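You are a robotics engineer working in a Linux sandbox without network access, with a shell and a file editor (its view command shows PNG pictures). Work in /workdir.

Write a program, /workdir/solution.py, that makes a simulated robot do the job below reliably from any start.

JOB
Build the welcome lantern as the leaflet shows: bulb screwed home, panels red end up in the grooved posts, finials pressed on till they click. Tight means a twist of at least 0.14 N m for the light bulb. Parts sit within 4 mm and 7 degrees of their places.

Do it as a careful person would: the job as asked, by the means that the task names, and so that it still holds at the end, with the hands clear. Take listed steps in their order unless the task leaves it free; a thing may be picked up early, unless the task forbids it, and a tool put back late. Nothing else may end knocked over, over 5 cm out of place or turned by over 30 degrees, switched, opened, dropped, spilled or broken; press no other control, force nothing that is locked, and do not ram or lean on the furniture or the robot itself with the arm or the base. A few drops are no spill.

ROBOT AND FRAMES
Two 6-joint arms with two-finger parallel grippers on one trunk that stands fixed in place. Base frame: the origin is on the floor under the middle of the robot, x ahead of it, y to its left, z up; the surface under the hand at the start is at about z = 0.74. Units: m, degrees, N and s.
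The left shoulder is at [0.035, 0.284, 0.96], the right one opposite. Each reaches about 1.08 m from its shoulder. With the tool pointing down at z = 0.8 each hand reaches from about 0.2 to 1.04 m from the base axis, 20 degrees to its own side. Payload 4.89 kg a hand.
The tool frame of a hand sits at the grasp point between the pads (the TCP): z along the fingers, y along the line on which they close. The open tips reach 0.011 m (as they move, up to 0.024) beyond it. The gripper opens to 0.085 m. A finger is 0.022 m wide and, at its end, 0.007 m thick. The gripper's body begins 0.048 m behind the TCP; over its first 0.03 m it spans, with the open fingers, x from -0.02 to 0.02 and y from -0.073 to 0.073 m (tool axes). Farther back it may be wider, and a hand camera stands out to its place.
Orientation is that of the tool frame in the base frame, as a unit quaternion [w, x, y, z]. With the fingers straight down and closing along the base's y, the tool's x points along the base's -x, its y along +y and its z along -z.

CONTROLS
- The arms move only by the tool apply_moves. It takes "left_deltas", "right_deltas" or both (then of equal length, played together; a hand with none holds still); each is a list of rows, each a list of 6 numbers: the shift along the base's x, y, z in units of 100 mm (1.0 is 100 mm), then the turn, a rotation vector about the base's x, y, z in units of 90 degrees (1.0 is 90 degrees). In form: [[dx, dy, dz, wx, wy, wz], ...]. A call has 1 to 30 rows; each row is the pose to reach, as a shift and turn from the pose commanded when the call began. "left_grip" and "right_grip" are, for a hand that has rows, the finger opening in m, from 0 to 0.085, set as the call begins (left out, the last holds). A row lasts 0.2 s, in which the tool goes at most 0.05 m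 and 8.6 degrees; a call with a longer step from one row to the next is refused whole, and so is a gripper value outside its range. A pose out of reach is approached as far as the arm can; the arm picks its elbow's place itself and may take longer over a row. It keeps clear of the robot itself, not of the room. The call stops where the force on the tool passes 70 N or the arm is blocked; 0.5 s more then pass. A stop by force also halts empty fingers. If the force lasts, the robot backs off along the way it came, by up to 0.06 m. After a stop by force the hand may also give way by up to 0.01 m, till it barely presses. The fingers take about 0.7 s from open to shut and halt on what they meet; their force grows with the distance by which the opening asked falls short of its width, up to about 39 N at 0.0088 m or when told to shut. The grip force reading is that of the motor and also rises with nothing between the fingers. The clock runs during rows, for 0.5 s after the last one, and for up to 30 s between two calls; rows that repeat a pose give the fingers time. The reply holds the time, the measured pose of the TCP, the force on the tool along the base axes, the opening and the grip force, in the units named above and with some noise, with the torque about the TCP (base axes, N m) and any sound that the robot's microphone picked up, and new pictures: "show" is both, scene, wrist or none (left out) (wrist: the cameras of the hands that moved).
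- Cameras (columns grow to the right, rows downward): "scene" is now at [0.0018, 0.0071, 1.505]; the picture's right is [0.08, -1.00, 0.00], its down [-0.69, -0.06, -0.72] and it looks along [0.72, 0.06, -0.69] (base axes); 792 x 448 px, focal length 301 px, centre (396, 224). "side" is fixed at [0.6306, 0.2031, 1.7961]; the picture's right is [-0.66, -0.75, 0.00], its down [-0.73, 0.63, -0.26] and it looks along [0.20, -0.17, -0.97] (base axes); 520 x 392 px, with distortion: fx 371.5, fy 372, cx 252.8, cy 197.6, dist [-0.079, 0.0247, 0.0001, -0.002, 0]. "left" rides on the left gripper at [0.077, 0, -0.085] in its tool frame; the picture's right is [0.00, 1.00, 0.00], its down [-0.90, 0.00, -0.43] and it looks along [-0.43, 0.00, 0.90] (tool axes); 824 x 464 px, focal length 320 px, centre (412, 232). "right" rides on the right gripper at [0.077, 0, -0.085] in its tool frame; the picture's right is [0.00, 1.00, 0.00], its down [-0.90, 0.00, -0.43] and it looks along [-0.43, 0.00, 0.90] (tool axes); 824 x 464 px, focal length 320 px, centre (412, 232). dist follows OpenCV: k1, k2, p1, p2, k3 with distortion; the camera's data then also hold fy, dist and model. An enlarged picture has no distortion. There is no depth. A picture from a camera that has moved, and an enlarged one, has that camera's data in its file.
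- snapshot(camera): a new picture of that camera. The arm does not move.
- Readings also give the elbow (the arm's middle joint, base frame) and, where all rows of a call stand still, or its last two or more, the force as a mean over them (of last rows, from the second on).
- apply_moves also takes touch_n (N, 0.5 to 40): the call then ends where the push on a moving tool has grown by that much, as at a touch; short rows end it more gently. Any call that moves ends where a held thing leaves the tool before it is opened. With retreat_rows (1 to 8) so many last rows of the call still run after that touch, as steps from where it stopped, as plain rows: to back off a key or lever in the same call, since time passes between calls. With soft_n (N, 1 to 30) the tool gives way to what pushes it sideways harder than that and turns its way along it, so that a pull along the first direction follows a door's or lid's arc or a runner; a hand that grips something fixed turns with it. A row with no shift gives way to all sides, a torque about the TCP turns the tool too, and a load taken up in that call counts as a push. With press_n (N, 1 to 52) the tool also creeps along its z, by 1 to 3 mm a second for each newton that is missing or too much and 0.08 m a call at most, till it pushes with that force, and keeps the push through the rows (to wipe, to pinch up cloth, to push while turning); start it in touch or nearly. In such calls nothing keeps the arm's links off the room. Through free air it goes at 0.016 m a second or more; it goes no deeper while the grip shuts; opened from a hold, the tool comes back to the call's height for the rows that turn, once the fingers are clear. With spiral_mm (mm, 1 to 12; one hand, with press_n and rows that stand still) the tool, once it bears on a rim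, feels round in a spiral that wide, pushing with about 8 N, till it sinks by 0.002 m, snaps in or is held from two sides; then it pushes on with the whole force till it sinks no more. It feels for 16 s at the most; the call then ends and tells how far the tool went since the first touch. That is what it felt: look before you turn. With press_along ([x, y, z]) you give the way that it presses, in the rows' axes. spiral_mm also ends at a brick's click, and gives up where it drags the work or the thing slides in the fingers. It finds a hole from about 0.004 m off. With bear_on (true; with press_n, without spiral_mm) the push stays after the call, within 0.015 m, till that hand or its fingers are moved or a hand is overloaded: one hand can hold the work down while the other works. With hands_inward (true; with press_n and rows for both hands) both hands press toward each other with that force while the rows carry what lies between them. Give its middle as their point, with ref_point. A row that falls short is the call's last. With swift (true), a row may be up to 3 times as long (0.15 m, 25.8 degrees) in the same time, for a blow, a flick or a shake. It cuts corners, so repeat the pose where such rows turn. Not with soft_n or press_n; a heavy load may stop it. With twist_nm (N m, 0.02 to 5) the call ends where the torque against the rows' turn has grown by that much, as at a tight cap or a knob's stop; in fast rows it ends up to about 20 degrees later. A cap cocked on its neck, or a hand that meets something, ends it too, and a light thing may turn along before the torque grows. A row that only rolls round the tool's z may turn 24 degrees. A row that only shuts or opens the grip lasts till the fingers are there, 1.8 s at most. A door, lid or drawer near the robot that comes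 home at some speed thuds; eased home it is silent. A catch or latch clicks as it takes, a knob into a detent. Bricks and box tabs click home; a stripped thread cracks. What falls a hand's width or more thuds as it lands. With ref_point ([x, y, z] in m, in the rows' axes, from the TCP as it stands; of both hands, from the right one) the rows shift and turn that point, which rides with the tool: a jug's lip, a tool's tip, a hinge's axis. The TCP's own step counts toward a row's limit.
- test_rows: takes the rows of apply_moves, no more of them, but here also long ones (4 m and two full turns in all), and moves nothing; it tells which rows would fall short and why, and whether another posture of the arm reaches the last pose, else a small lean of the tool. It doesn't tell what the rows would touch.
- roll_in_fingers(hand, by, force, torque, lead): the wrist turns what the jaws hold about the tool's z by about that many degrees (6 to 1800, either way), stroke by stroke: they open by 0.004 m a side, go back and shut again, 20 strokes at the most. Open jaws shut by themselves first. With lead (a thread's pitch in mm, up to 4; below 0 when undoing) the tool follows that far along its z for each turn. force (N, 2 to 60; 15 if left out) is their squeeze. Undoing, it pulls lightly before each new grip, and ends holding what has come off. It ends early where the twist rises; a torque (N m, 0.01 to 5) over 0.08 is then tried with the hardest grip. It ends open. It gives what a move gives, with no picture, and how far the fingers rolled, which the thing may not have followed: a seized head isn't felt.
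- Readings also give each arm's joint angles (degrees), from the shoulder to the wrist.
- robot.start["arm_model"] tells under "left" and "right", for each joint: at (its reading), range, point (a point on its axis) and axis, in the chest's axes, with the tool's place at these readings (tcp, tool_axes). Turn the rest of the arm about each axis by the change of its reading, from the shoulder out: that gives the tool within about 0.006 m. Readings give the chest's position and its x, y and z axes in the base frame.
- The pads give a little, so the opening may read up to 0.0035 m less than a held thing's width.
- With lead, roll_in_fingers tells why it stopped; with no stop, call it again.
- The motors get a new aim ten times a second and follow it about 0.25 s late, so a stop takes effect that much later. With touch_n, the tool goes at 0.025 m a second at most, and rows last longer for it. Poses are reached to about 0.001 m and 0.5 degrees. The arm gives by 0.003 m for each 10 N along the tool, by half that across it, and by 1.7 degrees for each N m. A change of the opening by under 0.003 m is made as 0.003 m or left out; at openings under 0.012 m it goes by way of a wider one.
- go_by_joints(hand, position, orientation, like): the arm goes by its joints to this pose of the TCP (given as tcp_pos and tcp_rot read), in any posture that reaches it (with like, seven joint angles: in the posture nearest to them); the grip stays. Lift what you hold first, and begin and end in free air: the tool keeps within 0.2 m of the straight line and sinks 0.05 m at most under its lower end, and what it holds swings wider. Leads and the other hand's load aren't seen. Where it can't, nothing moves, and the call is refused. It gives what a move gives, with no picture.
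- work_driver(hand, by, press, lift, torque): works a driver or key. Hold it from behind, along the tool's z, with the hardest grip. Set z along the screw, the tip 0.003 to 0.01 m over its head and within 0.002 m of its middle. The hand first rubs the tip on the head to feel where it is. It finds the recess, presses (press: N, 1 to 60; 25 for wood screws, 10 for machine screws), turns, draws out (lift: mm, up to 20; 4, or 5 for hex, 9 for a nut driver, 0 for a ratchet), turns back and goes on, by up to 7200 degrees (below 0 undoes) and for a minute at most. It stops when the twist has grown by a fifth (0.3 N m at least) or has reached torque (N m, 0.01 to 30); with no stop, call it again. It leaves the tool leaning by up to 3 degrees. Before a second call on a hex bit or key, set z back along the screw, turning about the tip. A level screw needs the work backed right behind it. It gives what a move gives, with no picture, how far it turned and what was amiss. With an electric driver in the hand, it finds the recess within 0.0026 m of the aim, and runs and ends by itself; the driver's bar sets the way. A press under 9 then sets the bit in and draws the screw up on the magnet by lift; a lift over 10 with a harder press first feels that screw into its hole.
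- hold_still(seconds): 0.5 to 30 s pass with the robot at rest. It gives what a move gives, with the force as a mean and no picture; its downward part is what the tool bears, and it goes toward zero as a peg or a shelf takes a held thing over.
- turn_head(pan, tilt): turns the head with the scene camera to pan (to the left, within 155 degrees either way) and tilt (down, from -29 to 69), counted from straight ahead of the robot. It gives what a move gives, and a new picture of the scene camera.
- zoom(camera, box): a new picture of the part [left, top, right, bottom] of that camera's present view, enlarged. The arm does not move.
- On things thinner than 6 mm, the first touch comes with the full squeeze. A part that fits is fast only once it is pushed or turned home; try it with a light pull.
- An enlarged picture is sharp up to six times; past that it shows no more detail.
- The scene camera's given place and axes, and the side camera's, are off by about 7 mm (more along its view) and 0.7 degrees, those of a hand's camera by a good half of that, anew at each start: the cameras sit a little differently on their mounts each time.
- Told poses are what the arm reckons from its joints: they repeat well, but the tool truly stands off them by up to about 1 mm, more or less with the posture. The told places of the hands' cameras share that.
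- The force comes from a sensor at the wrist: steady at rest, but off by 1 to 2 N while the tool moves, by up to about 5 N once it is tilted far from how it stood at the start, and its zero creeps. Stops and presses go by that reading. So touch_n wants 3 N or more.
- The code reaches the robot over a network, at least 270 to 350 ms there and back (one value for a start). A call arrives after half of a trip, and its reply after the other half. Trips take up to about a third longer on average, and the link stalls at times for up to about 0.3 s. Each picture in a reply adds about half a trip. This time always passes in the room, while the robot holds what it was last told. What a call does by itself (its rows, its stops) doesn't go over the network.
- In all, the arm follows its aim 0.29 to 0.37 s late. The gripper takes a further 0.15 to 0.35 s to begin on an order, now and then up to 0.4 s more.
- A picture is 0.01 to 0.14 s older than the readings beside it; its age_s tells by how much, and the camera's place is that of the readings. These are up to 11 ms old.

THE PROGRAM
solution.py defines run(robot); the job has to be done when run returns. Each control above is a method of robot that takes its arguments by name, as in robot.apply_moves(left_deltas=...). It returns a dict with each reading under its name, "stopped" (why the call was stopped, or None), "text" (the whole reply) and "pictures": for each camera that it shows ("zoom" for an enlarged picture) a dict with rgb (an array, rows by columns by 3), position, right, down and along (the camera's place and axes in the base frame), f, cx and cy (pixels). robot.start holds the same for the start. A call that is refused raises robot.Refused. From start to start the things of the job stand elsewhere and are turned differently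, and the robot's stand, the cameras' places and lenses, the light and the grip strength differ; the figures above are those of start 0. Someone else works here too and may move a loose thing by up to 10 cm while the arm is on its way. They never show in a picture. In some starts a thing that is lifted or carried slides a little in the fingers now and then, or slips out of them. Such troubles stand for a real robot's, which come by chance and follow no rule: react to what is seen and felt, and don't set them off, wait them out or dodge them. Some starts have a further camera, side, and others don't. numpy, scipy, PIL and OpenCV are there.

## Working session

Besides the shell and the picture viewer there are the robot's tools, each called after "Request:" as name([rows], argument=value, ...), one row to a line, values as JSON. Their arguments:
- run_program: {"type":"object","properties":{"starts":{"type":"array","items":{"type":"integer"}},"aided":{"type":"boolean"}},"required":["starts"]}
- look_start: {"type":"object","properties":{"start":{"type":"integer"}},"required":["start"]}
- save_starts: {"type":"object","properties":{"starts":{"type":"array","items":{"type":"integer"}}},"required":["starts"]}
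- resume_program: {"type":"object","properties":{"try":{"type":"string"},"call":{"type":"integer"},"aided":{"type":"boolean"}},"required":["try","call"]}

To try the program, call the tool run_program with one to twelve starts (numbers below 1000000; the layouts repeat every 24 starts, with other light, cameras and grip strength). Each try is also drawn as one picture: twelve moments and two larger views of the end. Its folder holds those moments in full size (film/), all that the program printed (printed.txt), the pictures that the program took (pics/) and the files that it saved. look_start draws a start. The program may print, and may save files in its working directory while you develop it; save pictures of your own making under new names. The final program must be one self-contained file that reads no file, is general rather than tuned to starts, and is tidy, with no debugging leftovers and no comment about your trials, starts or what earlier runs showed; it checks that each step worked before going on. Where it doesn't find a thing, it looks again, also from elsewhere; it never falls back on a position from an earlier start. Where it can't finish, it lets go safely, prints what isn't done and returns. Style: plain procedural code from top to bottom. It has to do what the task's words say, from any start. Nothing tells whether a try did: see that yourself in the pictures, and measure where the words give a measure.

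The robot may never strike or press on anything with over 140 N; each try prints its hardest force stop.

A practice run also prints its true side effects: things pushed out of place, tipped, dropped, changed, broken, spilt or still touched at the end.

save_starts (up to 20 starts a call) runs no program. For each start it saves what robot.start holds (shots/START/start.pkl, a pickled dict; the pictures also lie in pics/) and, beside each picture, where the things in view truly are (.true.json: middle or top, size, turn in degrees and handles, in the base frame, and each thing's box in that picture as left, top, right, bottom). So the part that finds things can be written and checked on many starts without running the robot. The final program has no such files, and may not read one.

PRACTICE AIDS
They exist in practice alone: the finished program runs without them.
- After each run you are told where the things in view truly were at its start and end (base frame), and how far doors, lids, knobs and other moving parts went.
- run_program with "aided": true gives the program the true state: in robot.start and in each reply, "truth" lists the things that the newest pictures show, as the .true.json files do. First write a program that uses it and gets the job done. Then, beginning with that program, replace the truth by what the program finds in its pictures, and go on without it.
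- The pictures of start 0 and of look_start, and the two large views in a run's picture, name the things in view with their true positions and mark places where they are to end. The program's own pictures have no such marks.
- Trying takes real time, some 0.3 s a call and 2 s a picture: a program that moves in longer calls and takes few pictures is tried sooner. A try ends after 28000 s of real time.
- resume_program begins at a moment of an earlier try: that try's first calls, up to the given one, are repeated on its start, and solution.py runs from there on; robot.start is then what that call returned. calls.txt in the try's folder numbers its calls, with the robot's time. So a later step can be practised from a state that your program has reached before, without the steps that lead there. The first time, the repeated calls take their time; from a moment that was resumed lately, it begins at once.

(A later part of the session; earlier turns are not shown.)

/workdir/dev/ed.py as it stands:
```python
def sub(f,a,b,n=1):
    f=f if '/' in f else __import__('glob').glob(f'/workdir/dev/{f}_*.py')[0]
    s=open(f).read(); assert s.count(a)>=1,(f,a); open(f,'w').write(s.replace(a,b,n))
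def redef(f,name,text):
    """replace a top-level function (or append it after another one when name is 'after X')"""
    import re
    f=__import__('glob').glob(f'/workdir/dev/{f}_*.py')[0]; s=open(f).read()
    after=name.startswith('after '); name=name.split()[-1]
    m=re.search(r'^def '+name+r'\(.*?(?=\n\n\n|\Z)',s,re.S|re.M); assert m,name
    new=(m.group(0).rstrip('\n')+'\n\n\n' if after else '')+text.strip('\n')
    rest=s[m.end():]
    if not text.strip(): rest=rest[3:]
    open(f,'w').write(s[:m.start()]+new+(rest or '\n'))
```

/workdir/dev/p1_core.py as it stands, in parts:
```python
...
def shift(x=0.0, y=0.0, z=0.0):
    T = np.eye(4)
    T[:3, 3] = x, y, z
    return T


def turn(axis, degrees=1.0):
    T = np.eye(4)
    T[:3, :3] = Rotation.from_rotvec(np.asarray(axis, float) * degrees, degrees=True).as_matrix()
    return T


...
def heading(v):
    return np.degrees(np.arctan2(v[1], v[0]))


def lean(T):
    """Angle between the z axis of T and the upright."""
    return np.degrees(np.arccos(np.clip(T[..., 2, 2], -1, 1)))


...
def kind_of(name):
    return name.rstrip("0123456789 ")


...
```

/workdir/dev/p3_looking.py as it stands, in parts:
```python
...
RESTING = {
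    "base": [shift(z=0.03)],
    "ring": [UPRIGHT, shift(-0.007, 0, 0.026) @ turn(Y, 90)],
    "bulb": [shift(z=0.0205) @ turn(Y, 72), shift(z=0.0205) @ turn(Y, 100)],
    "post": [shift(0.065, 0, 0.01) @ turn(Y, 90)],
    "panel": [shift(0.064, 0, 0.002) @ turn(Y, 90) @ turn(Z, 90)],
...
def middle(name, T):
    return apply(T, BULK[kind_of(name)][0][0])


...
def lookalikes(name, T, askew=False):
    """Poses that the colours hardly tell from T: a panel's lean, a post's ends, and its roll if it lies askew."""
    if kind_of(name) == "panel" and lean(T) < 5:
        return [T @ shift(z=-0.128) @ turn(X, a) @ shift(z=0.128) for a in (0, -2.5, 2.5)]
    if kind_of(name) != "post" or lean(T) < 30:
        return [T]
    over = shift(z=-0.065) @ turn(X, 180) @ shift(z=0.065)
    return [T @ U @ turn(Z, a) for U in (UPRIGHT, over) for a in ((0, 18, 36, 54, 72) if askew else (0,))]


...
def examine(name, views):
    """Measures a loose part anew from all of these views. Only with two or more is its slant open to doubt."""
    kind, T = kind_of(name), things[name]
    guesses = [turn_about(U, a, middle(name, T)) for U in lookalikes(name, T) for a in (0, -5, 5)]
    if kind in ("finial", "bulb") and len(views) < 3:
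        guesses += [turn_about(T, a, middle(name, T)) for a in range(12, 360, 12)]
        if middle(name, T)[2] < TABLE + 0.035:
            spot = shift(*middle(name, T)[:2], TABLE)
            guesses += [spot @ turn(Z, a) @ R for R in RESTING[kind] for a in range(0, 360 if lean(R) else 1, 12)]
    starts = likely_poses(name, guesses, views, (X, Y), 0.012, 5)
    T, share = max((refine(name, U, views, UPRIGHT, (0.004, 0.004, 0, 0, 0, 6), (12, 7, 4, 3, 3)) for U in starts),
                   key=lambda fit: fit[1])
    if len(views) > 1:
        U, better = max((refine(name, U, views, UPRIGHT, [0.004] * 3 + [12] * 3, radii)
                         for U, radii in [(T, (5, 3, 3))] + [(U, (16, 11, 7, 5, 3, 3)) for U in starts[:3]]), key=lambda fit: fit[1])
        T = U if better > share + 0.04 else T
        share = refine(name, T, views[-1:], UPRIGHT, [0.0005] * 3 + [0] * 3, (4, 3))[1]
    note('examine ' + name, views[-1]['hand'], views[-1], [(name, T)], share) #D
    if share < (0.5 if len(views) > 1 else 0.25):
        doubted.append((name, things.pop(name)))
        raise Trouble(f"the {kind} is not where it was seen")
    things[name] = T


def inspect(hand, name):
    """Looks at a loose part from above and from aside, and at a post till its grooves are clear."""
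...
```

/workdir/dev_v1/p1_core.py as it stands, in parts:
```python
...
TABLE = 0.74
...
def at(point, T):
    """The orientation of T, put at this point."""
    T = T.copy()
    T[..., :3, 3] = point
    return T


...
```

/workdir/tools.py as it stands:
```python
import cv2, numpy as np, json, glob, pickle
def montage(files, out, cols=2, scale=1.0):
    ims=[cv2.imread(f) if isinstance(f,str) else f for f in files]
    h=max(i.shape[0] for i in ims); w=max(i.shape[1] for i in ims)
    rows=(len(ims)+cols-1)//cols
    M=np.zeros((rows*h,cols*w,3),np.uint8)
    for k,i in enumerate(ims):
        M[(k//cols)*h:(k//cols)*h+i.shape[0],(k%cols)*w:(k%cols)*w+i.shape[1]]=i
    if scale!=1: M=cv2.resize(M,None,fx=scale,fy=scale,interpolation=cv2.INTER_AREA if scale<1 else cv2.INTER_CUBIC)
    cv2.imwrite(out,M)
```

```bash
cd /workdir; cat dev/off.py dev/t10.py dev/sim.py dev/t5.py; ls runs | tail -30; cat dev/e12.py dev/ecommon.py
```

```text
import sys, json, glob, os; sys.path.insert(0,'/workdir')
from tools import montage
for _f in sorted(glob.glob('/workdir/dev/p[0-9]_*.py'))+['/workdir/dev/dbg.py']:
    exec(compile(open(_f).read(), _f, 'exec'))
def settool(hand, T, width=.085):
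    q = Rotation.from_matrix(T[:3,:3]).as_quat(); now[hand+'_tcp_pos']=T[:3,3]; now[hand+'_tcp_rot']=[q[3],*q[:3]]; now[hand+'_width']=width
now['table']=shift(0.45,0,TABLE)
for _h in SIDE: settool(_h, parked(_h))
def fake(hand, p, width=0.085):
    axes = np.array([p["right"], p["down"], p["along"]], float).T
    C = shift(*p['position']); C[:3,:3]=Rotation.from_matrix(axes).as_matrix()
    T = C @ inv(HAND_CAMERA); q = Rotation.from_matrix(T[:3,:3]).as_quat()
    now[hand+'_tcp_pos']=T[:3,3]; now[hand+'_tcp_rot']=[q[3],*q[:3]]; now[hand+'_width']=width
    return view_of(hand, p)
def loadpng(hand, f, width=0.085):
    p=json.load(open(f[:-4]+'.json')); p['rgb']=cv2.imread(f)[...,::-1].copy(); return fake(hand,p,width)
def loadpkl(hand, f, width=0.085):
    p=pickle.load(open(f,'rb'))
    if p['rgb'].ndim<3: p['rgb']=cv2.imdecode(p['rgb'],1)
    v=fake(hand,p,p.get('opening',width)); v['truth']=p.get('truth'); return v
def loadview(f):
    v=pickle.load(open(f,'rb')); rgb=cv2.imdecode(v['jpg'],1).astype(np.float32)
    v['rgb']=rgb; v['tone']=np.sqrt(cv2.GaussianBlur(rgb,(0,0),0.8)); return v

def log(*a): print(*a)
def survey_data(s, run='017'):
    vs=[loadview(f) for f in sorted(glob.glob(f'/workdir/runs/{run}_start{s}/v*survey.pkl'))][:6]
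    seen=[]
    for t in sum((v['truth'] for v in vs), []):
        if not any(q['name']==t['name'] and np.linalg.norm(np.subtract(q['centre'],t['centre']))<.01 for q in seen): seen.append(t)
    return vs, seen
# replay all examine sequences of runs; print the weak or wrong ones
exec(open('/workdir/dev/off.py').read())
import re,time
def sequences(run):
    seq=[]
    for f in sorted(glob.glob(f'runs/{run}/v*examine*.pkl')):
        k=int(os.path.basename(f)[1:4]); nm=re.sub(r'(\d)$',r' \1',f.split('examine')[1][:-4])
        if seq and (k!=seq[-1][0]+1 or nm!=seq[-1][1]): yield seq; seq=[]
        seq.append((k,nm,f))
    if seq: yield seq
for a in sys.argv[1:]:
    run,*only=a.split(':'); out=[]; t0=time.time()
    def note(tag,hand,view,items,share):
        e=nearest_truth(*items[0]); err=np.linalg.norm(list(map(int,re.search(r'\[(.*?)\]',e).group(1).split()))) if e else 0
        out.append(share)
        if only or share<0.62 or err>2.5: print(run,k,len(vs),tag,fmt(items[0][1]),round(share,2),e)
    for seq in sequences(run):
        if only and seq[0][0] not in map(int,only): continue
        vs=[]
        for k,name,f in seq:
            v=loadview(f); now['truth']=v['truth']
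            if vs and (v['hand']!=vs[-1]['hand'] or np.ptp(vs[-1]['robot'][:4,:3],axis=0).max()<0.08): vs=[]
            if not vs: things.clear(); things.update(v['around'])
            vs.append(v)
            try: examine(name,vs)
            except Trouble: break
    print(run,len(out),'median',np.median(out).round(2),'%.0fs'%(time.time()-t0))
# planning-only simulator: perfect knowledge, no pictures
exec(open('/workdir/dev/off.py').read())
import time
LOG=[]
def log(*a): LOG.append(' '.join(map(str,a)))
def note(*a): pass
def call(control, **a):
    now['text']=''; now['t']=now.get('t',0)+1; stopped=None
    if control=='apply_moves':
        for h in SIDE:
            if h+'_deltas' in a:
                r=np.array(a[h+'_deltas'][-1]); T=tool(h); w=opening(h)
                if h+'_grip' in a:
                    w=a[h+'_grip']
                    if w==0 and now.get('aim'): w=WIDTH[kind_of(now['aim'])]
                settool(h, at(T[:3,3]+r[:3]/10, turn(r[3:]*90)@T), w)
                if not within_reach(posture(h,tool(h)),0.817)[0]: log('UNREACH',h,fmt(tool(h)@DOWN)); now['bad']=now.get('bad',0)+1
        if 'press_n' in a: now['clicked']=True
    if control=='roll_in_fingers': stopped='torque asked for'
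    return {'stopped':stopped,'text':''}
for h in SIDE: now[h+'_force']=[0,0,0]; now[h+'_grip_force']=0
def take_picture(hand, points=None, margin=0): return camera_at(hand, tool(hand), opening(hand))
def examine(name, views): now['aim']=name
def read_grooves(name, views): return True
def measure_held(hand): pass
def find_base_again(hand):
    look_from_elsewhere(hand,'base',things['base'],[]); place_base(things['base'])
def bulb_height(hand):
    look_from_elsewhere(hand, "bulb", things['bulb'], [], SLANTED); return 0.0606
def lower(hand, goal): straight(hand, goal); return 0.0
def check_seated(hand, name):
    if seat_of(name): mounted[name]=seat_of(name); place_base(things['base'])
def look_again(): raise RuntimeError('lost')
LAY=pickle.load(open('/workdir/dev/layouts.pkl','rb'))
def setup(k, seed=None):
    things.clear(); mounted.clear(); held.clear(); LOG.clear(); now['bad']=0; now['t']=0
    T,now['table'],now['table top']=LAY[k]; things.update({n:U.copy() for n,U in T.items()}); place_base(things['base'])
    for h in SIDE: settool(h,parked(h))
    if seed is not None:
        rng=np.random.default_rng(seed)
        for n in [n for n in things if kind_of(n) in SMALL]: del things[n]
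        for n in ['ring','bulb']+['finial %d'%i for i in (1,2,3,4)]: scatter(n,rng)
def scatter(n,rng,box=((.61,-.45),(1.04,.33)),room=0.025,rest=None):
    things.pop(n,None)
    while True:
        R=RESTING[kind_of(n)][int(n=='finial 3')] if rest is None else rest
        U=shift(*rng.uniform(*box),TABLE)@turn(Z,rng.uniform(0,360))@R
        P=extent(n,U)
        if distance_to_things(P).min()>room and inland(P).min()>.02 and np.hypot(*U[:2,3])<1.06: things[n]=U; return
def go(done=None, until=None):
    done=done or {'survey'}; out=[]
    while (step:=next_step(done)) and len(out)<2:
        title,action,args=step
        if title==until: break
        log('=====',title); where=fmt(things[title]) if title in things else ''
        try: action(*args); done.add(title)
        except Trouble as e:
            out.append(f'{title} {where}: {e}'); come_clear()
    return out
if __name__=='__main__':
    for a in sys.argv[1:]:
        k,seed=(list(map(int,a.split(':')))+[None])[:2]
        t0=time.time(); setup(k,seed); out=go()
        print(a,out or 'ok','aside',[l.split('(')[0].split('down')[1].strip() for l in LOG if 'set down' in l],'unreach',now['bad'],'%.0fs'%(time.time()-t0),flush=True)
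exec(open('/workdir/dev/off.py').read())
import time
ims=[]
for s in map(int,sys.argv[1:]):
    t0=time.time(); L=[]; log=lambda *a: L.append(' '.join(map(str,a)))
    vs,tr=survey_data(s); things.clear(); locate(vs)
    import re
    print(s,*[l.split()[1][:3]+(re.search(r'merit 0(\S+)',l).group(1) if 'merit' in l else '')+('/%d'%np.linalg.norm(list(map(int,re.search(r'err \[(.*?)\]',l).group(1).split()))) if 'err' in l else '') for l in L if 'edge' not in l],'%.0fs'%(time.time()-t0))
015_start1
016_start1
017_start24
017_start25
017_start26
017_start27
017_start28
017_start29
017_start30
017_start31
017_start32
017_start33
017_start34
017_start35
018_start1
018_start2
018_start3
018_start4
019_start48
019_start49
019_start50
019_start51
019_start52
019_start53
019_start54
019_start55
019_start56
019_start57
019_start58
019_start59
def run(robot):
    begin(robot)
    pickle.dump(robot.start['truth'], open('truth0.pkl', 'wb'))
    for h in SIDE: park(h)
    for h in SIDE:
        s = SIDE[h]
        for T in (at((0.72, 0.45 * s, 1.15), pointing()), at((0.92, 0.26 * s, 1.07), pointing(125 * s, -22) ), at((0.72, 0.1 * s, 1.15), pointing())):
            if T[0, 3] > .9: T = at((0.92, 0.26 * s, 1.07), pointing(-10 * s, 22) @ turn(Z, 140 * s))
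            travel(h, T, 0.085); keepview(take_picture(h), 'survey'); rep(h)
        park(h)
I4 = np.eye(4); FLAT = (.01, .01, 0, 0, 0, 10)
def look(h, name, guesses, spread=FLAT, span=0.01, plane=(X, Y), axes=I4, margin=0.012):
    v = take_picture(h, bulk_balls(name, guesses[0])[:, :3], margin)
    T, s = best_fit(name, guesses, [v], axes, spread, plane, span); log(name, fmt(T), round(s, 2), sorted(truth(kind_of(name)), key=lambda t: np.linalg.norm(t[0] - T[:3, 3]))[:1]); show(v, [(name, T)], name)
    return T
def setup0(robot):
    begin(robot); cal0()
    now['scam'] = dict(position=np.array([0.0018, 0.0071, 1.505]), right=np.array([.08, -.997, 0]), down=np.array([-.691, -.056, -.72]), along=np.array([.718, .058, -.693]), f=301)
    B = things['base'] = at((.7508, -.0009, .77), turn(Z, 62.1)); things['ring'] = at(B[:3, 3], I4)
    things['frame'] = at((.695, .281, .762), turn(Z, 83.6))
    for i, (y, a) in enumerate(((.298, 91), (.348, -89), (.398, 1), (.448, -89))): things[f'post {i}'] = at((.874 - i * .001, y, .892), turn(Z, a))
    for i, y in enumerate((-.199, -.249, -.298, -.343)): things[f'panel {i}'] = at((.863 - .002 * i, y, .873), turn(Z, -2))
    things['bulb'] = at(B[:3, 3] + .0606 * Z, I4)
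    return B
```

```bash
cd /workdir; export OMP_NUM_THREADS=1; grep -h "examine panel" runs/019_start5[237]/log.txt | head -40; python3 dev/t10.py 019_start52:100 019_start53:78 019_start57:83
```

```text
 74 t 748 examine panel 1 right (0.921 -0.351 0.873) yaw -23 lean 0>0 share 0.73 err [-3  3  0] yaw -22 tilt 2
 75 t 753 examine panel 1 right (0.923 -0.352 0.870) yaw -23 lean 0>102 share 0.55 err [-1  2 -3] yaw -22 tilt 2
 76 t 757 examine panel 1 right (0.923 -0.352 0.869) yaw -23 lean 0>86 share 0.51 err [-1  1 -4] yaw -22 tilt 2
 87 t 832 examine panel 2 right (0.903 -0.403 0.873) yaw -23 lean 0>0 share 0.81 err [-1 -2  0] yaw -23 tilt 3
 88 t 837 examine panel 2 right (0.902 -0.403 0.874) yaw -23 lean 1>169 share 0.51 err [-1 -2  1] yaw -23 tilt 3
 89 t 840 examine panel 2 right (0.902 -0.403 0.874) yaw -23 lean 1>169 share 0.65 err [-1 -2  2] yaw -23 tilt 3
100 t 913 examine panel 3 right (0.878 -0.451 0.873) yaw -23 lean 3>67 share 0.86 err [-6 -3  0] yaw -23 tilt 2
101 t 917 examine panel 3 right (0.879 -0.451 0.874) yaw -23 lean 2>70 share 0.41 err [-5 -3  1] yaw -23 tilt 2
108 t 977 examine panel 3 right (0.883 -0.448 0.874) yaw 155 lean 0>-37 share 0.41 err [0 3 1] yaw -23 tilt 2
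115 t1036 examine panel 3 right (0.882 -0.453 0.875) yaw -23 lean 1>24 share 0.91 err [-2 -2  3] yaw -23 tilt 2
116 t1041 examine panel 3 right (0.881 -0.453 0.873) yaw -23 lean 0>-96 share 0.50 err [-2 -1  0] yaw -23 tilt 2
117 t1044 examine panel 3 right (0.882 -0.453 0.873) yaw -23 lean 0>-132 share 0.61 err [-1 -1  0] yaw -23 tilt 2
128 t1125 examine panel 4 right (0.937 -0.314 0.873) yaw -24 lean 3>66 share 0.79 err [-6  0  0] yaw -23 tilt 4
129 t1130 examine panel 4 right (0.937 -0.313 0.874) yaw -24 lean 2>56 share 0.43 err [-6  0  1] yaw -23 tilt 4
130 t1134 examine panel 4 right (0.936 -0.313 0.874) yaw -24 lean 2>70 share 0.69 err [-5  1  1] yaw -23 tilt 4
 69 t 769 examine panel 1 right (0.888 -0.072 0.873) yaw 168 lean 0>0 share 0.86 err [-1 -3  0] yaw -12 tilt 2
 70 t 774 examine panel 1 right (0.888 -0.072 0.873) yaw 168 lean 3>-104 share 0.83 err [0 0 0] yaw -12 tilt 2
 71 t 778 examine panel 1 right (0.889 -0.072 0.873) yaw 168 lean 2>-102 share 0.85 err [0 0 0] yaw -12 tilt 2
 78 t 836 examine panel 2 right (0.867 -0.170 0.873) yaw 168 lean 2>78 share 0.91 err [-1 -6  0] yaw -12 tilt 2
 79 t 841 examine panel 2 right (0.867 -0.170 0.873) yaw 168 lean 2>81 share 0.36 err [-1 -5  0] yaw -12 tilt 2
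 86 t 902 examine panel 2 right (0.867 -0.170 0.873) yaw 168 lean 2>-102 share 0.74 err [0 0 0] yaw -12 tilt 2
 87 t 907 examine panel 2 right (0.867 -0.170 0.873) yaw 168 lean 3>-105 share 0.87 err [0 0 0] yaw -12 tilt 2
 88 t 910 examine panel 2 right (0.867 -0.170 0.873) yaw 168 lean 3>-105 share 0.86 err [0 0 0] yaw -12 tilt 2
 95 t 969 examine panel 3 right (0.878 -0.121 0.873) yaw 168 lean 2>-102 share 0.83 err [0 0 0] yaw -12 tilt 3
 96 t 974 examine panel 3 right (0.878 -0.121 0.873) yaw 168 lean 3>-103 share 0.84 err [0 0 0] yaw -12 tilt 3
 97 t 978 examine panel 3 right (0.878 -0.121 0.873) yaw 168 lean 2>-103 share 0.89 err [0 0 0] yaw -12 tilt 3
104 t1036 examine panel 4 right (0.859 -0.208 0.873) yaw 168 lean 2>78 share 0.79 err [ 0 -1  0] yaw -12 tilt 3
105 t1040 examine panel 4 right (0.859 -0.208 0.873) yaw 168 lean 3>72 share 0.83 err [ 0 -1  0] yaw -12 tilt 3
106 t1043 examine panel 4 right (0.859 -0.208 0.873) yaw 168 lean 3>74 share 0.83 err [ 0 -1  0] yaw -12 tilt 3
 74 t 770 examine panel 1 right (0.864 -0.315 0.873) yaw 1 lean 3>-89 share 0.85 err [0 0 0] yaw 0 tilt 2
 75 t 776 examine panel 1 right (0.864 -0.316 0.873) yaw 1 lean 3>-95 share 0.85 err [0 0 0] yaw 0 tilt 2
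 76 t 779 examine panel 1 right (0.864 -0.315 0.873) yaw 1 lean 3>-97 share 0.90 err [0 0 0] yaw 0 tilt 2
 83 t 838 examine panel 2 right (0.863 -0.266 0.873) yaw 1 lean 3>91 share 0.84 err [ 0 -6  0] yaw 0 tilt 2
 84 t 843 examine panel 2 right (0.863 -0.266 0.873) yaw 1 lean 2>101 share 0.38 err [ 1 -5  1] yaw 0 tilt 2
 91 t 903 examine panel 2 right (0.863 -0.265 0.873) yaw 1 lean 3>-89 share 0.86 err [0 0 0] yaw 0 tilt 2
 92 t 908 examine panel 2 right (0.863 -0.265 0.873) yaw 1 lean 3>-93 share 0.86 err [0 0 0] yaw 0 tilt 2
 93 t 911 examine panel 2 right (0.863 -0.265 0.873) yaw 1 lean 3>-101 share 0.81 err [1 0 0] yaw 0 tilt 2
100 t 969 examine panel 3 right (0.864 -0.365 0.873) yaw 1 lean 3>-89 share 0.84 err [0 0 0] yaw 0 tilt 3
101 t 974 examine panel 3 right (0.864 -0.366 0.873) yaw 1 lean 3>-94 share 0.85 err [0 0 0] yaw 0 tilt 3
102 t 977 examine panel 3 right (0.864 -0.366 0.873) yaw 1 lean 3>-96 share 0.89 err [0 0 0] yaw 0 tilt 3
019_start52 100 1 examine panel 3 (0.882 -0.453 0.873) yaw -23 lean 3>67 0.94 err [-2 -4  0] yaw -23 tilt 2
019_start52 101 2 examine panel 3 (0.882 -0.452 0.873) yaw -23 lean 3>67 0.41 err [-2 -4  0] yaw -23 tilt 2
019_start52 2 median 0.67 1s
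019_start53 78 1 examine panel 2 (0.867 -0.170 0.873) yaw 168 lean 2>78 0.91 err [-1 -6  0] yaw -12 tilt 2
019_start53 79 2 examine panel 2 (0.867 -0.170 0.873) yaw 168 lean 2>78 0.34 err [-1 -5  0] yaw -12 tilt 2
019_start53 2 median 0.62 1s
019_start57 83 1 examine panel 2 (0.863 -0.266 0.873) yaw 1 lean 3>91 0.84 err [ 0 -6  0] yaw 0 tilt 2
019_start57 84 2 examine panel 2 (0.862 -0.265 0.873) yaw 1 lean 0>90 0.54 err [-1 -2  0] yaw 0 tilt 2
019_start57 2 median 0.69 1s
```

```bash
cd /workdir; export OMP_NUM_THREADS=1; python3 - <<'E'
exec(open('dev/ed.py').read())
sub('p3','''    if kind_of(name) == "panel" and lean(T) < 5:
        return [T @ shift(z=-0.128) @ turn(X, a) @ shift(z=0.128) for a in (0, -2.5, 2.5)]''','''    if kind_of(name) == "panel" and lean(T) < 6:
        return [at(T[:3, 3], turn(Z, heading(T[:3, 0])) @ turn(X, a)) for a in (0, -2.7, 2.7)]''')
sub('p3','''        if middle(name, T)[2] < TABLE + 0.035:
            spot = shift(*middle(name, T)[:2], TABLE)
            guesses += [spot @ turn(Z, a) @ R for R in RESTING[kind] for a in range(0, 360 if lean(R) else 1, 12)]''','''        spot = shift(*middle(name, T)[:2], TABLE)
        guesses += [spot @ turn(Z, a) @ R for R in RESTING[kind] for a in range(0, 360 if lean(R) else 1, 12)]''')
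E
python3 dev/t10.py 019_start52:100 019_start53:78 019_start57:83; grep -h "bulb\|TROUBLE" runs/019_start54/log.txt | head -50
```

```text
019_start52 100 1 examine panel 3 (0.882 -0.453 0.873) yaw -23 lean 3>67 0.94 err [-2 -4  0] yaw -23 tilt 2
019_start52 101 2 examine panel 3 (0.883 -0.453 0.873) yaw -23 lean 3>-113 0.84 err [1 1 0] yaw -23 tilt 2
019_start52 2 median 0.89 1s
019_start53 78 1 examine panel 2 (0.867 -0.170 0.873) yaw 168 lean 3>-102 0.88 err [0 0 0] yaw -12 tilt 2
019_start53 79 2 examine panel 2 (0.867 -0.170 0.873) yaw 168 lean 3>-102 0.77 err [0 0 0] yaw -12 tilt 2
019_start53 2 median 0.82 1s
019_start57 83 1 examine panel 2 (0.863 -0.266 0.873) yaw 1 lean 0>0 0.82 err [ 0 -3  0] yaw 0 tilt 2
019_start57 84 2 examine panel 2 (0.864 -0.266 0.873) yaw 1 lean 3>-89 0.87 err [1 0 0] yaw 0 tilt 2
019_start57 2 median 0.85 1s
  found bulb (0.964 0.275 0.760) yaw -152 lean 72>-152 merit 0.69 err [20  6 -6] yaw 15 tilt 100
  found bulb (0.970 0.272 0.760) yaw -125 lean 72>-125 merit 0.58 err [22  8 -6] yaw 15 tilt 100
TROUBLE base the ring is not where it was seen
  found bulb (0.967 0.280 0.760) yaw -122 lean 72>-122 merit 0.57 err [19 16 -6] yaw 15 tilt 100
===== bulb 389.9
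 35 t 402 examine bulb left (0.968 0.267 0.760) yaw -26 lean 72>-26 share 0.72 err [ 0 -2 -6] yaw 15 tilt 100
 36 t 408 examine bulb left (0.968 0.267 0.760) yaw -25 lean 72>-26 share 0.60 err [ 0 -2 -6] yaw 15 tilt 100
 37 t 412 examine bulb left (0.968 0.267 0.760) yaw -36 lean 72>-36 share 0.75 err [ 1  1 -6] yaw 15 tilt 100
 38 t 416 examine bulb left (0.968 0.267 0.760) yaw -34 lean 73>-36 share 0.64 err [ 1  1 -6] yaw 15 tilt 100
 39 t 421 examine bulb left (0.968 0.268 0.760) yaw -34 lean 73>-36 share 0.64 err [ 1  1 -6] yaw 15 tilt 100
   grip bulb left (0.967 0.268 0.772) yaw 144 lean 8>144 [0.0001 0.0636]
TROUBLE bulb the fingers met something on the way to the bulb
===== bulb 437.3
 40 t 443 examine bulb left (0.968 0.267 0.760) yaw -36 lean 72>-36 share 0.73 err [ 1  0 -6] yaw 15 tilt 100
 41 t 448 examine bulb left (0.968 0.267 0.760) yaw -35 lean 73>-36 share 0.65 err [ 1  0 -6] yaw 15 tilt 100
 42 t 452 examine bulb left (0.968 0.267 0.760) yaw -35 lean 73>-36 share 0.75 err [ 1  1 -6] yaw 15 tilt 100
 43 t 456 examine bulb left (0.968 0.267 0.760) yaw -33 lean 73>-36 share 0.62 err [ 1  0 -6] yaw 15 tilt 100
 44 t 461 examine bulb left (0.968 0.268 0.760) yaw -34 lean 73>-36 share 0.65 err [ 1  1 -6] yaw 15 tilt 100
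   grip bulb left (0.967 0.268 0.772) yaw 144 lean 8>144 [3.000e-04 4.169e-01]
TROUBLE bulb the fingers met something on the way to the bulb
===== bulb 478.3
 45 t 484 examine bulb left (0.968 0.267 0.760) yaw -32 lean 72>-32 share 0.78 err [ 0  0 -6] yaw 15 tilt 100
 46 t 489 examine bulb left (0.968 0.267 0.760) yaw -32 lean 73>-32 share 0.60 err [ 1  0 -6] yaw 15 tilt 100
 47 t 493 examine bulb left (0.968 0.267 0.760) yaw -36 lean 72>-36 share 0.73 err [ 1  1 -6] yaw 15 tilt 100
 48 t 498 examine bulb left (0.968 0.267 0.760) yaw -34 lean 73>-36 share 0.63 err [ 1  1 -6] yaw 15 tilt 100
 49 t 503 examine bulb left (0.968 0.268 0.760) yaw -36 lean 74>-36 share 0.61 err [ 1  1 -6] yaw 15 tilt 100
   grip bulb left (0.967 0.268 0.771) yaw 144 lean 8>144 [0.0002 0.1284]
   closed on bulb 0.0401 39.8 [-0.2 -1.3 -0.8] off [-0.0002  0.0002  0.    ]
   set down bulb (0.680 0.350 0.760) yaw 174 lean 72>174 left -0.0021
 50 t 538 examine bulb left (0.693 0.351 0.760) yaw 179 lean 72>179 share 0.41 err [-4  0  0] yaw -26 tilt 72
TROUBLE bulb the bulb is not where it was seen
  edge share bulb 0.58
  found bulb (0.693 0.346 0.778) yaw 100 lean 36>-98 merit 0.74 err [-16   3  11] yaw -26 tilt 72
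===== bulb 586.4
 57 t 598 examine bulb left (0.697 0.350 0.778) yaw 50 lean 36>-148 share 0.49 err [-6  4 11] yaw -26 tilt 72
 58 t 603 examine bulb left (0.697 0.350 0.778) yaw 51 lean 36>-148 share 0.35 err [-6  4 10] yaw -26 tilt 72
TROUBLE bulb the bulb is not where it was seen
  edge share bulb 0.5
  found bulb (0.694 0.346 0.776) yaw 9 lean 32>-91 merit 0.74 err [-16   3   7] yaw -26 tilt 72
===== bulb 650.0
 65 t 661 examine bulb left (0.697 0.350 0.776) yaw -41 lean 32>-141 share 0.44 err [-7  4  7] yaw -26 tilt 72
 66 t 666 examine bulb left (0.697 0.350 0.775) yaw -41 lean 32>-141 share 0.40 err [-7  4  7] yaw -26 tilt 72
TROUBLE bulb the bulb is not where it was seen
  edge share bulb 0.48
  found bulb (0.693 0.348 0.775) yaw -120 lean 30>-102 merit 0.74 err [-16   4   7] yaw -26 tilt 72
===== bulb 713.8
 73 t 725 examine bulb left (0.697 0.350 0.775) yaw -127 lean 30>-109 share 0.46 err [-11   6   7] yaw -26 tilt 72
 74 t 730 examine bulb left (0.697 0.350 0.775) yaw -128 lean 30>-110 share 0.32 err [-11   6   7] yaw -26 tilt 72
TROUBLE bulb the bulb is not where it was seen
  edge share bulb 0.53
```

```bash
cd /workdir; export OMP_NUM_THREADS=1; python3 dev/t10.py 019_start54:35:50:57:65; python3 -c "
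from tools import montage
import inspect; print(inspect.getsource(montage))"
```

```text
019_start54 35 1 examine bulb (0.968 0.267 0.760) yaw 152 lean 100>-28 0.77 err [-1 -1  1] yaw 15 tilt 100
019_start54 36 2 examine bulb (0.968 0.267 0.760) yaw 152 lean 100>-28 0.7 err [-1 -2  1] yaw 15 tilt 100
019_start54 37 1 examine bulb (0.968 0.267 0.760) yaw 152 lean 100>-28 0.78 err [ 0 -1  1] yaw 15 tilt 100
019_start54 38 2 examine bulb (0.968 0.267 0.760) yaw -178 lean 101>-27 0.75 err [ 0 -1  1] yaw 15 tilt 100
019_start54 39 1 examine bulb (0.969 0.268 0.760) yaw 152 lean 100>-28 0.78 err [ 0 -1  1] yaw 15 tilt 100
019_start54 40 1 examine bulb (0.968 0.267 0.760) yaw 152 lean 100>-28 0.78 err [ 0 -1  1] yaw 15 tilt 100
019_start54 41 2 examine bulb (0.968 0.267 0.760) yaw 126 lean 101>-27 0.75 err [-1 -1  1] yaw 15 tilt 100
019_start54 42 1 examine bulb (0.968 0.267 0.760) yaw 152 lean 100>-28 0.77 err [-1 -1  1] yaw 15 tilt 100
019_start54 43 2 examine bulb (0.968 0.267 0.760) yaw 152 lean 100>-28 0.69 err [-1 -1  1] yaw 15 tilt 100
019_start54 44 1 examine bulb (0.969 0.268 0.760) yaw 152 lean 100>-28 0.79 err [ 0 -1  1] yaw 15 tilt 100
019_start54 45 1 examine bulb (0.968 0.267 0.760) yaw -32 lean 72>-32 0.78 err [ 0  0 -6] yaw 15 tilt 100
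019_start54 46 2 examine bulb (0.968 0.267 0.760) yaw 152 lean 100>-28 0.7 err [-1 -2  1] yaw 15 tilt 100
019_start54 47 1 examine bulb (0.968 0.267 0.760) yaw 152 lean 100>-28 0.78 err [ 0 -1  1] yaw 15 tilt 100
019_start54 48 2 examine bulb (0.967 0.267 0.760) yaw 152 lean 100>-28 0.7 err [-1 -2  1] yaw 15 tilt 100
019_start54 49 1 examine bulb (0.969 0.268 0.760) yaw 152 lean 100>-28 0.77 err [ 0 -1  1] yaw 15 tilt 100
019_start54 50 1 examine bulb (0.696 0.350 0.760) yaw -178 lean 72>-179 0.78 err [ 0 -1  0] yaw -26 tilt 72
019_start54 57 1 examine bulb (0.696 0.350 0.760) yaw -179 lean 72>-179 0.77 err [ 0 -1  0] yaw -26 tilt 72
019_start54 58 2 examine bulb (0.696 0.350 0.760) yaw -179 lean 72>-179 0.82 err [-1 -1  0] yaw -26 tilt 72
019_start54 65 1 examine bulb (0.696 0.350 0.760) yaw -179 lean 72>-179 0.77 err [ 0 -1  0] yaw -26 tilt 72
019_start54 66 2 examine bulb (0.696 0.350 0.761) yaw -175 lean 72>-179 0.84 err [-1  0  1] yaw -26 tilt 72
019_start54 20 median 0.77 25s
def montage(files, out, cols=2, scale=1.0):
    ims=[cv2.imread(f) if isinstance(f,str) else f for f in files]
    h=max(i.shape[0] for i in ims); w=max(i.shape[1] for i in ims)
    rows=(len(ims)+cols-1)//cols
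    M=np.zeros((rows*h,cols*w,3),np.uint8)
    for k,i in enumerate(ims):
        M[(k//cols)*h:(k//cols)*h+i.shape[0],(k%cols)*w:(k%cols)*w+i.shape[1]]=i
    if scale!=1: M=cv2.resize(M,None,fx=scale,fy=scale,interpolation=cv2.INTER_AREA if scale<1 else cv2.INTER_CUBIC)
    cv2.imwrite(out,M)
```

```bash
cd /workdir; grep -B6 -A3 "SLIP" runs/01[89]*/log.txt | grep -v "examine\|grooves" | cut -c1-220; grep -l "left the tool" runs/*/log.txt runs/*/printed.txt 2>/dev/null
```

```text
runs/018_start4/log.txt-   grip base right (0.814 -0.090 0.799) yaw 30 lean 0>-150 [0.0001 0.    ]
runs/018_start4/log.txt-   closed on base 0.0259 39.3 [-0.4  1.1  0.2] off [-0.0001 -0.0002 -0.0001]
runs/018_start4/log.txt-      > apply_moves 202.3 stopped in row 7 (right hand): the held thing left the tool; the commanded pose is now the measured one []
runs/018_start4/log.txt:SLIP base at (0.733 -0.066 0.817) yaw 106 lean 0>173 after 3.8 s
runs/018_start4/log.txt-TROUBLE base the base slipped out of the fingers
runs/018_start4/log.txt-===== search 208.3
runs/018_start4/log.txt-  edge share base 0.78
--
runs/019_start48/log.txt-   grip ring right (0.634 -0.237 0.763) yaw 0 lean 0>180 [0.0001 0.    ]
runs/019_start48/log.txt-   closed on ring 0.0477 39.8 [-1.3 -0.8  0.6] off [-0.0002  0.0002  0.0001]
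runs/019_start48/log.txt-      > apply_moves 205.9 stopped in row 4 (right hand): the held thing left the tool; the commanded pose is now the measured one []
runs/019_start48/log.txt:SLIP ring at (0.634 -0.237 0.755) yaw 9 lean 0>-121 after 1.7 s
runs/019_start48/log.txt-TROUBLE ring the ring slipped out of the fingers
runs/019_start48/log.txt-===== search 211.3
runs/019_start48/log.txt-  edge share ring 0.84
--
runs/019_start48/log.txt-   grip finial 3 right (0.653 -0.132 0.766) yaw 54 lean 0>-126 [0.0001 0.071 ]
runs/019_start48/log.txt-   closed on finial 3 0.0189 39.7 [-0.6  1.2  1.9] off [ 0.0003 -0.0004  0.0008]
runs/019_start48/log.txt-      > apply_moves 1535.7 stopped in row 18 (right hand): the held thing left the tool; the commanded pose is now the measured one []
runs/019_start48/log.txt:SLIP finial 3 at (0.679 -0.204 0.824) yaw -67 lean 83>-63 after 6.8 s
runs/019_start48/log.txt-TROUBLE finial 3 the finial slipped out of the fingers
runs/019_start48/log.txt-===== search 1540.8
runs/019_start48/log.txt-  edge share finial 3 0.82
--
runs/019_start48/log.txt-   grip finial 3 right (0.758 -0.563 0.764) yaw -91 lean 60>-91 [4.000e-04 9.873e-01]
runs/019_start48/log.txt-   closed on finial 3 0.0189 39.6 [ 1.1  0.6 -1.5] off [ 0.      0.0003 -0.0004]
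runs/019_start48/log.txt-      > apply_moves 1618.4 stopped in row 12 (right hand): the held thing left the tool; the commanded pose is now the measured one ['heard: thud']
runs/019_start48/log.txt:SLIP finial 3 at (0.762 -0.364 0.841) yaw 0 lean 58>-58 after 4.9 s
runs/019_start48/log.txt-TROUBLE finial 3 the finial slipped out of the fingers
runs/019_start48/log.txt-===== search 1623.2
runs/019_start48/log.txt-  edge share finial 3 0.86
--
runs/019_start49/log.txt-   grip post 1 left (0.892 0.256 0.889) yaw 66 lean 0>-92 [0.0002 0.0878]
runs/019_start49/log.txt-   closed on post 1 0.0198 44.6 [-0.1 -0.2  0.5] off [0.     0.0007 0.0001]
runs/019_start49/log.txt-      > apply_moves 626.4 stopped in row 9 (left hand): the held thing left the tool; the commanded pose is now the measured one []
runs/019_start49/log.txt:SLIP post 1 at (0.765 0.067 1.009) yaw 22 lean 0>-135 after 4.7 s
runs/019_start49/log.txt-TROUBLE post 1 the post slipped out of the fingers
runs/019_start49/log.txt-===== search 632.2
runs/019_start49/log.txt-  edge share post 1 0.75
runs/013_start0/log.txt
runs/015_start0/log.txt
runs/018_start4/log.txt
runs/019_start48/log.txt
runs/019_start49/log.txt
runs/010_start0/printed.txt
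```

```bash
cd /workdir; grep -B5 -A1 "fingers met" runs/019_start5[37]/log.txt | cut -c1-220; grep -A25 "SLIP" runs/019_start49/log.txt | cut -c1-200; grep -n "SLIP\|left the tool" runs/013_start0/log.txt runs/015_start0/log.txt | cut -c1-250
```

```text
runs/019_start53/log.txt-===== finial 2 1248.2
runs/019_start53/log.txt-131 t1260 examine finial 2 left (0.993 0.119 0.748) yaw 105 lean 84>105 share 0.91 err [ 0 -1  1] yaw -75 tilt 84
runs/019_start53/log.txt-132 t1266 examine finial 2 left (0.993 0.119 0.748) yaw 107 lean 84>105 share 0.78 err [ 0 -1  0] yaw -75 tilt 84
runs/019_start53/log.txt-133 t1272 examine finial 2 left (0.993 0.119 0.748) yaw 109 lean 84>105 share 0.82 err [ 0 -1  0] yaw -75 tilt 84
runs/019_start53/log.txt-   grip finial 2 left (0.986 0.146 0.763) yaw 105 lean 60>105 [2.000e-04 2.315e-01]
runs/019_start53/log.txt:TROUBLE finial 2 the fingers met something on the way to the finial
runs/019_start53/log.txt-===== finial 2 1291.2
--
runs/019_start57/log.txt-===== finial 2 1241.9
runs/019_start57/log.txt-136 t1254 examine finial 2 right (0.929 -0.170 0.748) yaw -96 lean 84>-96 share 0.88 err [0 1 1] yaw 84 tilt 84
runs/019_start57/log.txt-137 t1259 examine finial 2 right (0.929 -0.170 0.748) yaw -96 lean 84>-96 share 0.86 err [0 1 0] yaw 84 tilt 84
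runs/019_start57/log.txt-138 t1265 examine finial 2 right (0.929 -0.170 0.748) yaw -97 lean 84>-96 share 0.87 err [0 1 1] yaw 84 tilt 84
runs/019_start57/log.txt-   grip finial 2 right (0.926 -0.197 0.764) yaw -96 lean 60>-96 [1.00e-04 1.58e-01]
runs/019_start57/log.txt:TROUBLE finial 2 the fingers met something on the way to the finial
runs/019_start57/log.txt-===== finial 2 1283.4
runs/019_start57/log.txt-139 t1289 examine finial 2 right (0.929 -0.170 0.748) yaw -97 lean 84>-96 share 0.89 err [0 1 1] yaw 84 tilt 84
runs/019_start57/log.txt-140 t1294 examine finial 2 right (0.929 -0.170 0.748) yaw -97 lean 83>-97 share 0.82 err [0 1 0] yaw 84 tilt 84
runs/019_start57/log.txt-141 t1300 examine finial 2 right (0.929 -0.170 0.748) yaw -98 lean 84>-96 share 0.84 err [0 1 0] yaw 84 tilt 84
runs/019_start57/log.txt-   grip finial 2 right (0.926 -0.198 0.764) yaw -96 lean 60>-96 [3.000e-04 5.142e-01]
runs/019_start57/log.txt:TROUBLE finial 2 the fingers met something on the way to the finial
runs/019_start57/log.txt-===== finial 2 1318.1
SLIP post 1 at (0.765 0.067 1.009) yaw 22 lean 0>-135 after 4.7 s
TROUBLE post 1 the post slipped out of the fingers
===== search 632.2
  edge share post 1 0.75
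  found post 1 (0.641 0.103 0.752) yaw -60 lean 90>-163 merit 0.86 err [0 1 1] yaw 107 tilt 90
  found finial 1 (0.763 -0.231 0.748) yaw 110 lean 84>110 merit 0.83 err [ 1 -1  1] yaw -74 tilt 84
  found finial 2 (0.601 -0.101 0.748) yaw 15 lean 84>15 merit 0.82 err [0 1 1] yaw 18 tilt 84
  found finial 3 (0.783 -0.265 0.748) yaw -112 lean 84>-112 merit 0.81 err [0 3 1] yaw 76 tilt 84
  found finial 4 (0.615 -0.233 0.740) yaw -121 lean 0>0 merit 0.81 err [-1  3  0] yaw -110 tilt 0
===== post 1 675.3
 59 t 688 examine post 1 left (0.641 0.103 0.752) yaw -61 lean 90>-163 share 0.55 err [0 1 1] yaw 107 tilt 90
 60 t 694 examine post 1 left (0.641 0.102 0.750) yaw 103 lean 90>-163 share 0.56 err [0 0 0] yaw 107 tilt 90
      grooves [[-0.01, nan, nan, nan], [0.0, 0.86, nan, nan]] -2.0 1.0
 61 t 698 examine post 1 left (0.641 0.102 0.750) yaw 107 lean 90>-163 share 0.78 err [0 0 0] yaw 107 tilt 90
 62 t 702 examine post 1 left (0.641 0.102 0.750) yaw 107 lean 90>-163 share 0.72 err [0 0 0] yaw 107 tilt 90
      grooves [[nan, nan, nan, -0.0], [0.83, nan, nan, 0.01]] 1.0 2.0
TROUBLE post 1 the post is out of reach
===== post 1 707.9
 63 t 713 examine post 1 left (0.641 0.102 0.750) yaw 107 lean 90>-163 share 0.86 err [0 0 0] yaw 107 tilt 90
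 64 t 718 examine post 1 left (0.641 0.102 0.750) yaw 107 lean 90>-163 share 0.69 err [0 0 0] yaw 107 tilt 90
      grooves [[nan, nan, nan, -0.0], [0.9, nan, nan, 0.01]] 1.0 2.0
 65 t 722 examine post 1 left (0.641 0.102 0.750) yaw 107 lean 90>-163 share 0.79 err [0 0 0] yaw 107 tilt 90
 66 t 726 examine post 1 left (0.641 0.102 0.750) yaw 107 lean 90>-163 share 0.70 err [0 0 0] yaw 107 tilt 90
      grooves [[nan, nan, nan, -0.01], [0.88, nan, nan, 0.01]] 1.0 2.0
TROUBLE post 1 the post is out of reach
===== post 1 731.9
runs/013_start0/log.txt:275:stopped in row 7 (left hand): the held thing left the tool; the commanded pose is now the measured one
runs/015_start0/log.txt:47:TROUBLE ring the ring slipped out of the fingers stopped in row 4 (right hand): the held thing left the tool; the commanded pose is now the measured one
```

```bash
cd /workdir; grep -n " 127[0-9]\.\| 128[0-9]\." runs/019_start53/calls.txt | cut -c1-330; grep -A8 "===== finial 2 1291" runs/019_start53/log.txt | cut -c1-200;  grep -A8 "===== finial 2 1318" runs/019_start57/log.txt | cut -c1-200; ls runs/019_start53 | grep -v "^[vo][0-9]"
```

```text
498:498 1272.0 s apply_moves
499:499 1272.3 s zoom
500:500 1274.0 s apply_moves
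501:501 1276.2 s apply_moves
502:502 1277.6 s apply_moves
503:503 1279.0 s apply_moves
504:504 1280.4 s apply_moves
505:505 1282.7 s apply_moves
506:506 1284.4 s apply_moves
507:507 1284.8 s zoom
===== finial 2 1291.2
134 t1297 examine finial 2 left (0.993 0.119 0.748) yaw 106 lean 84>106 share 0.88 err [ 0 -1  1] yaw -75 tilt 84
135 t1303 examine finial 2 left (0.993 0.119 0.748) yaw 98 lean 84>105 share 0.77 err [ 0 -1  0] yaw -75 tilt 84
136 t1309 examine finial 2 left (0.993 0.120 0.748) yaw 97 lean 83>105 share 0.78 err [ 0 -1  0] yaw -75 tilt 84
   grip finial 2 left (0.986 0.146 0.763) yaw 105 lean 60>105 [1.000e-04 1.217e-01]
   closed on finial 2 0.0187 40.9 [0.8 0.8 1.5] off [ 0.0011  0.0005 -0.0012]
    pin [-0.  -0.2  0.2] 0.86
140 t1336 held finial 2 right (0.647 -0.048 0.930) yaw 37 lean 3>46 share 0.80 err [0 0 0] yaw -143 tilt 1
    in-hand [ 0.9 -0.4 -1.1] [ 0.4  2.4 -0.4] base [-0.2 -0.1] cam [-0.3  0.   0.7] share 0.75
===== finial 2 1318.1
142 t1324 examine finial 2 right (0.929 -0.170 0.748) yaw -96 lean 84>-96 share 0.89 err [0 1 1] yaw 84 tilt 84
143 t1329 examine finial 2 right (0.929 -0.170 0.748) yaw -96 lean 84>-96 share 0.84 err [0 1 0] yaw 84 tilt 84
144 t1335 examine finial 2 right (0.929 -0.170 0.748) yaw -98 lean 83>-96 share 0.85 err [0 1 0] yaw 84 tilt 84
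   grip finial 2 right (0.926 -0.197 0.765) yaw -96 lean 52>-96 [1.000e-04 2.691e-01]
   closed on finial 2 0.0188 31.4 [-1.7 -0.3 -0.8] off [0.0001 0.0001 0.0005]
    pin [-0.2 -0.2  0. ] 0.86
148 t1361 held finial 2 left (0.637 -0.038 0.930) yaw 20 lean 2>-26 share 0.76 err [0 0 0] yaw -157 tilt 5
    in-hand [ 0.4  0.5 -1.3] [-0.9  1.5  1. ] base [-0.5  0.6] cam [-0.6  0.5  0.6] share 0.75
calls.txt
film
film.png
log.txt
pics
printed.txt
solution.py
```

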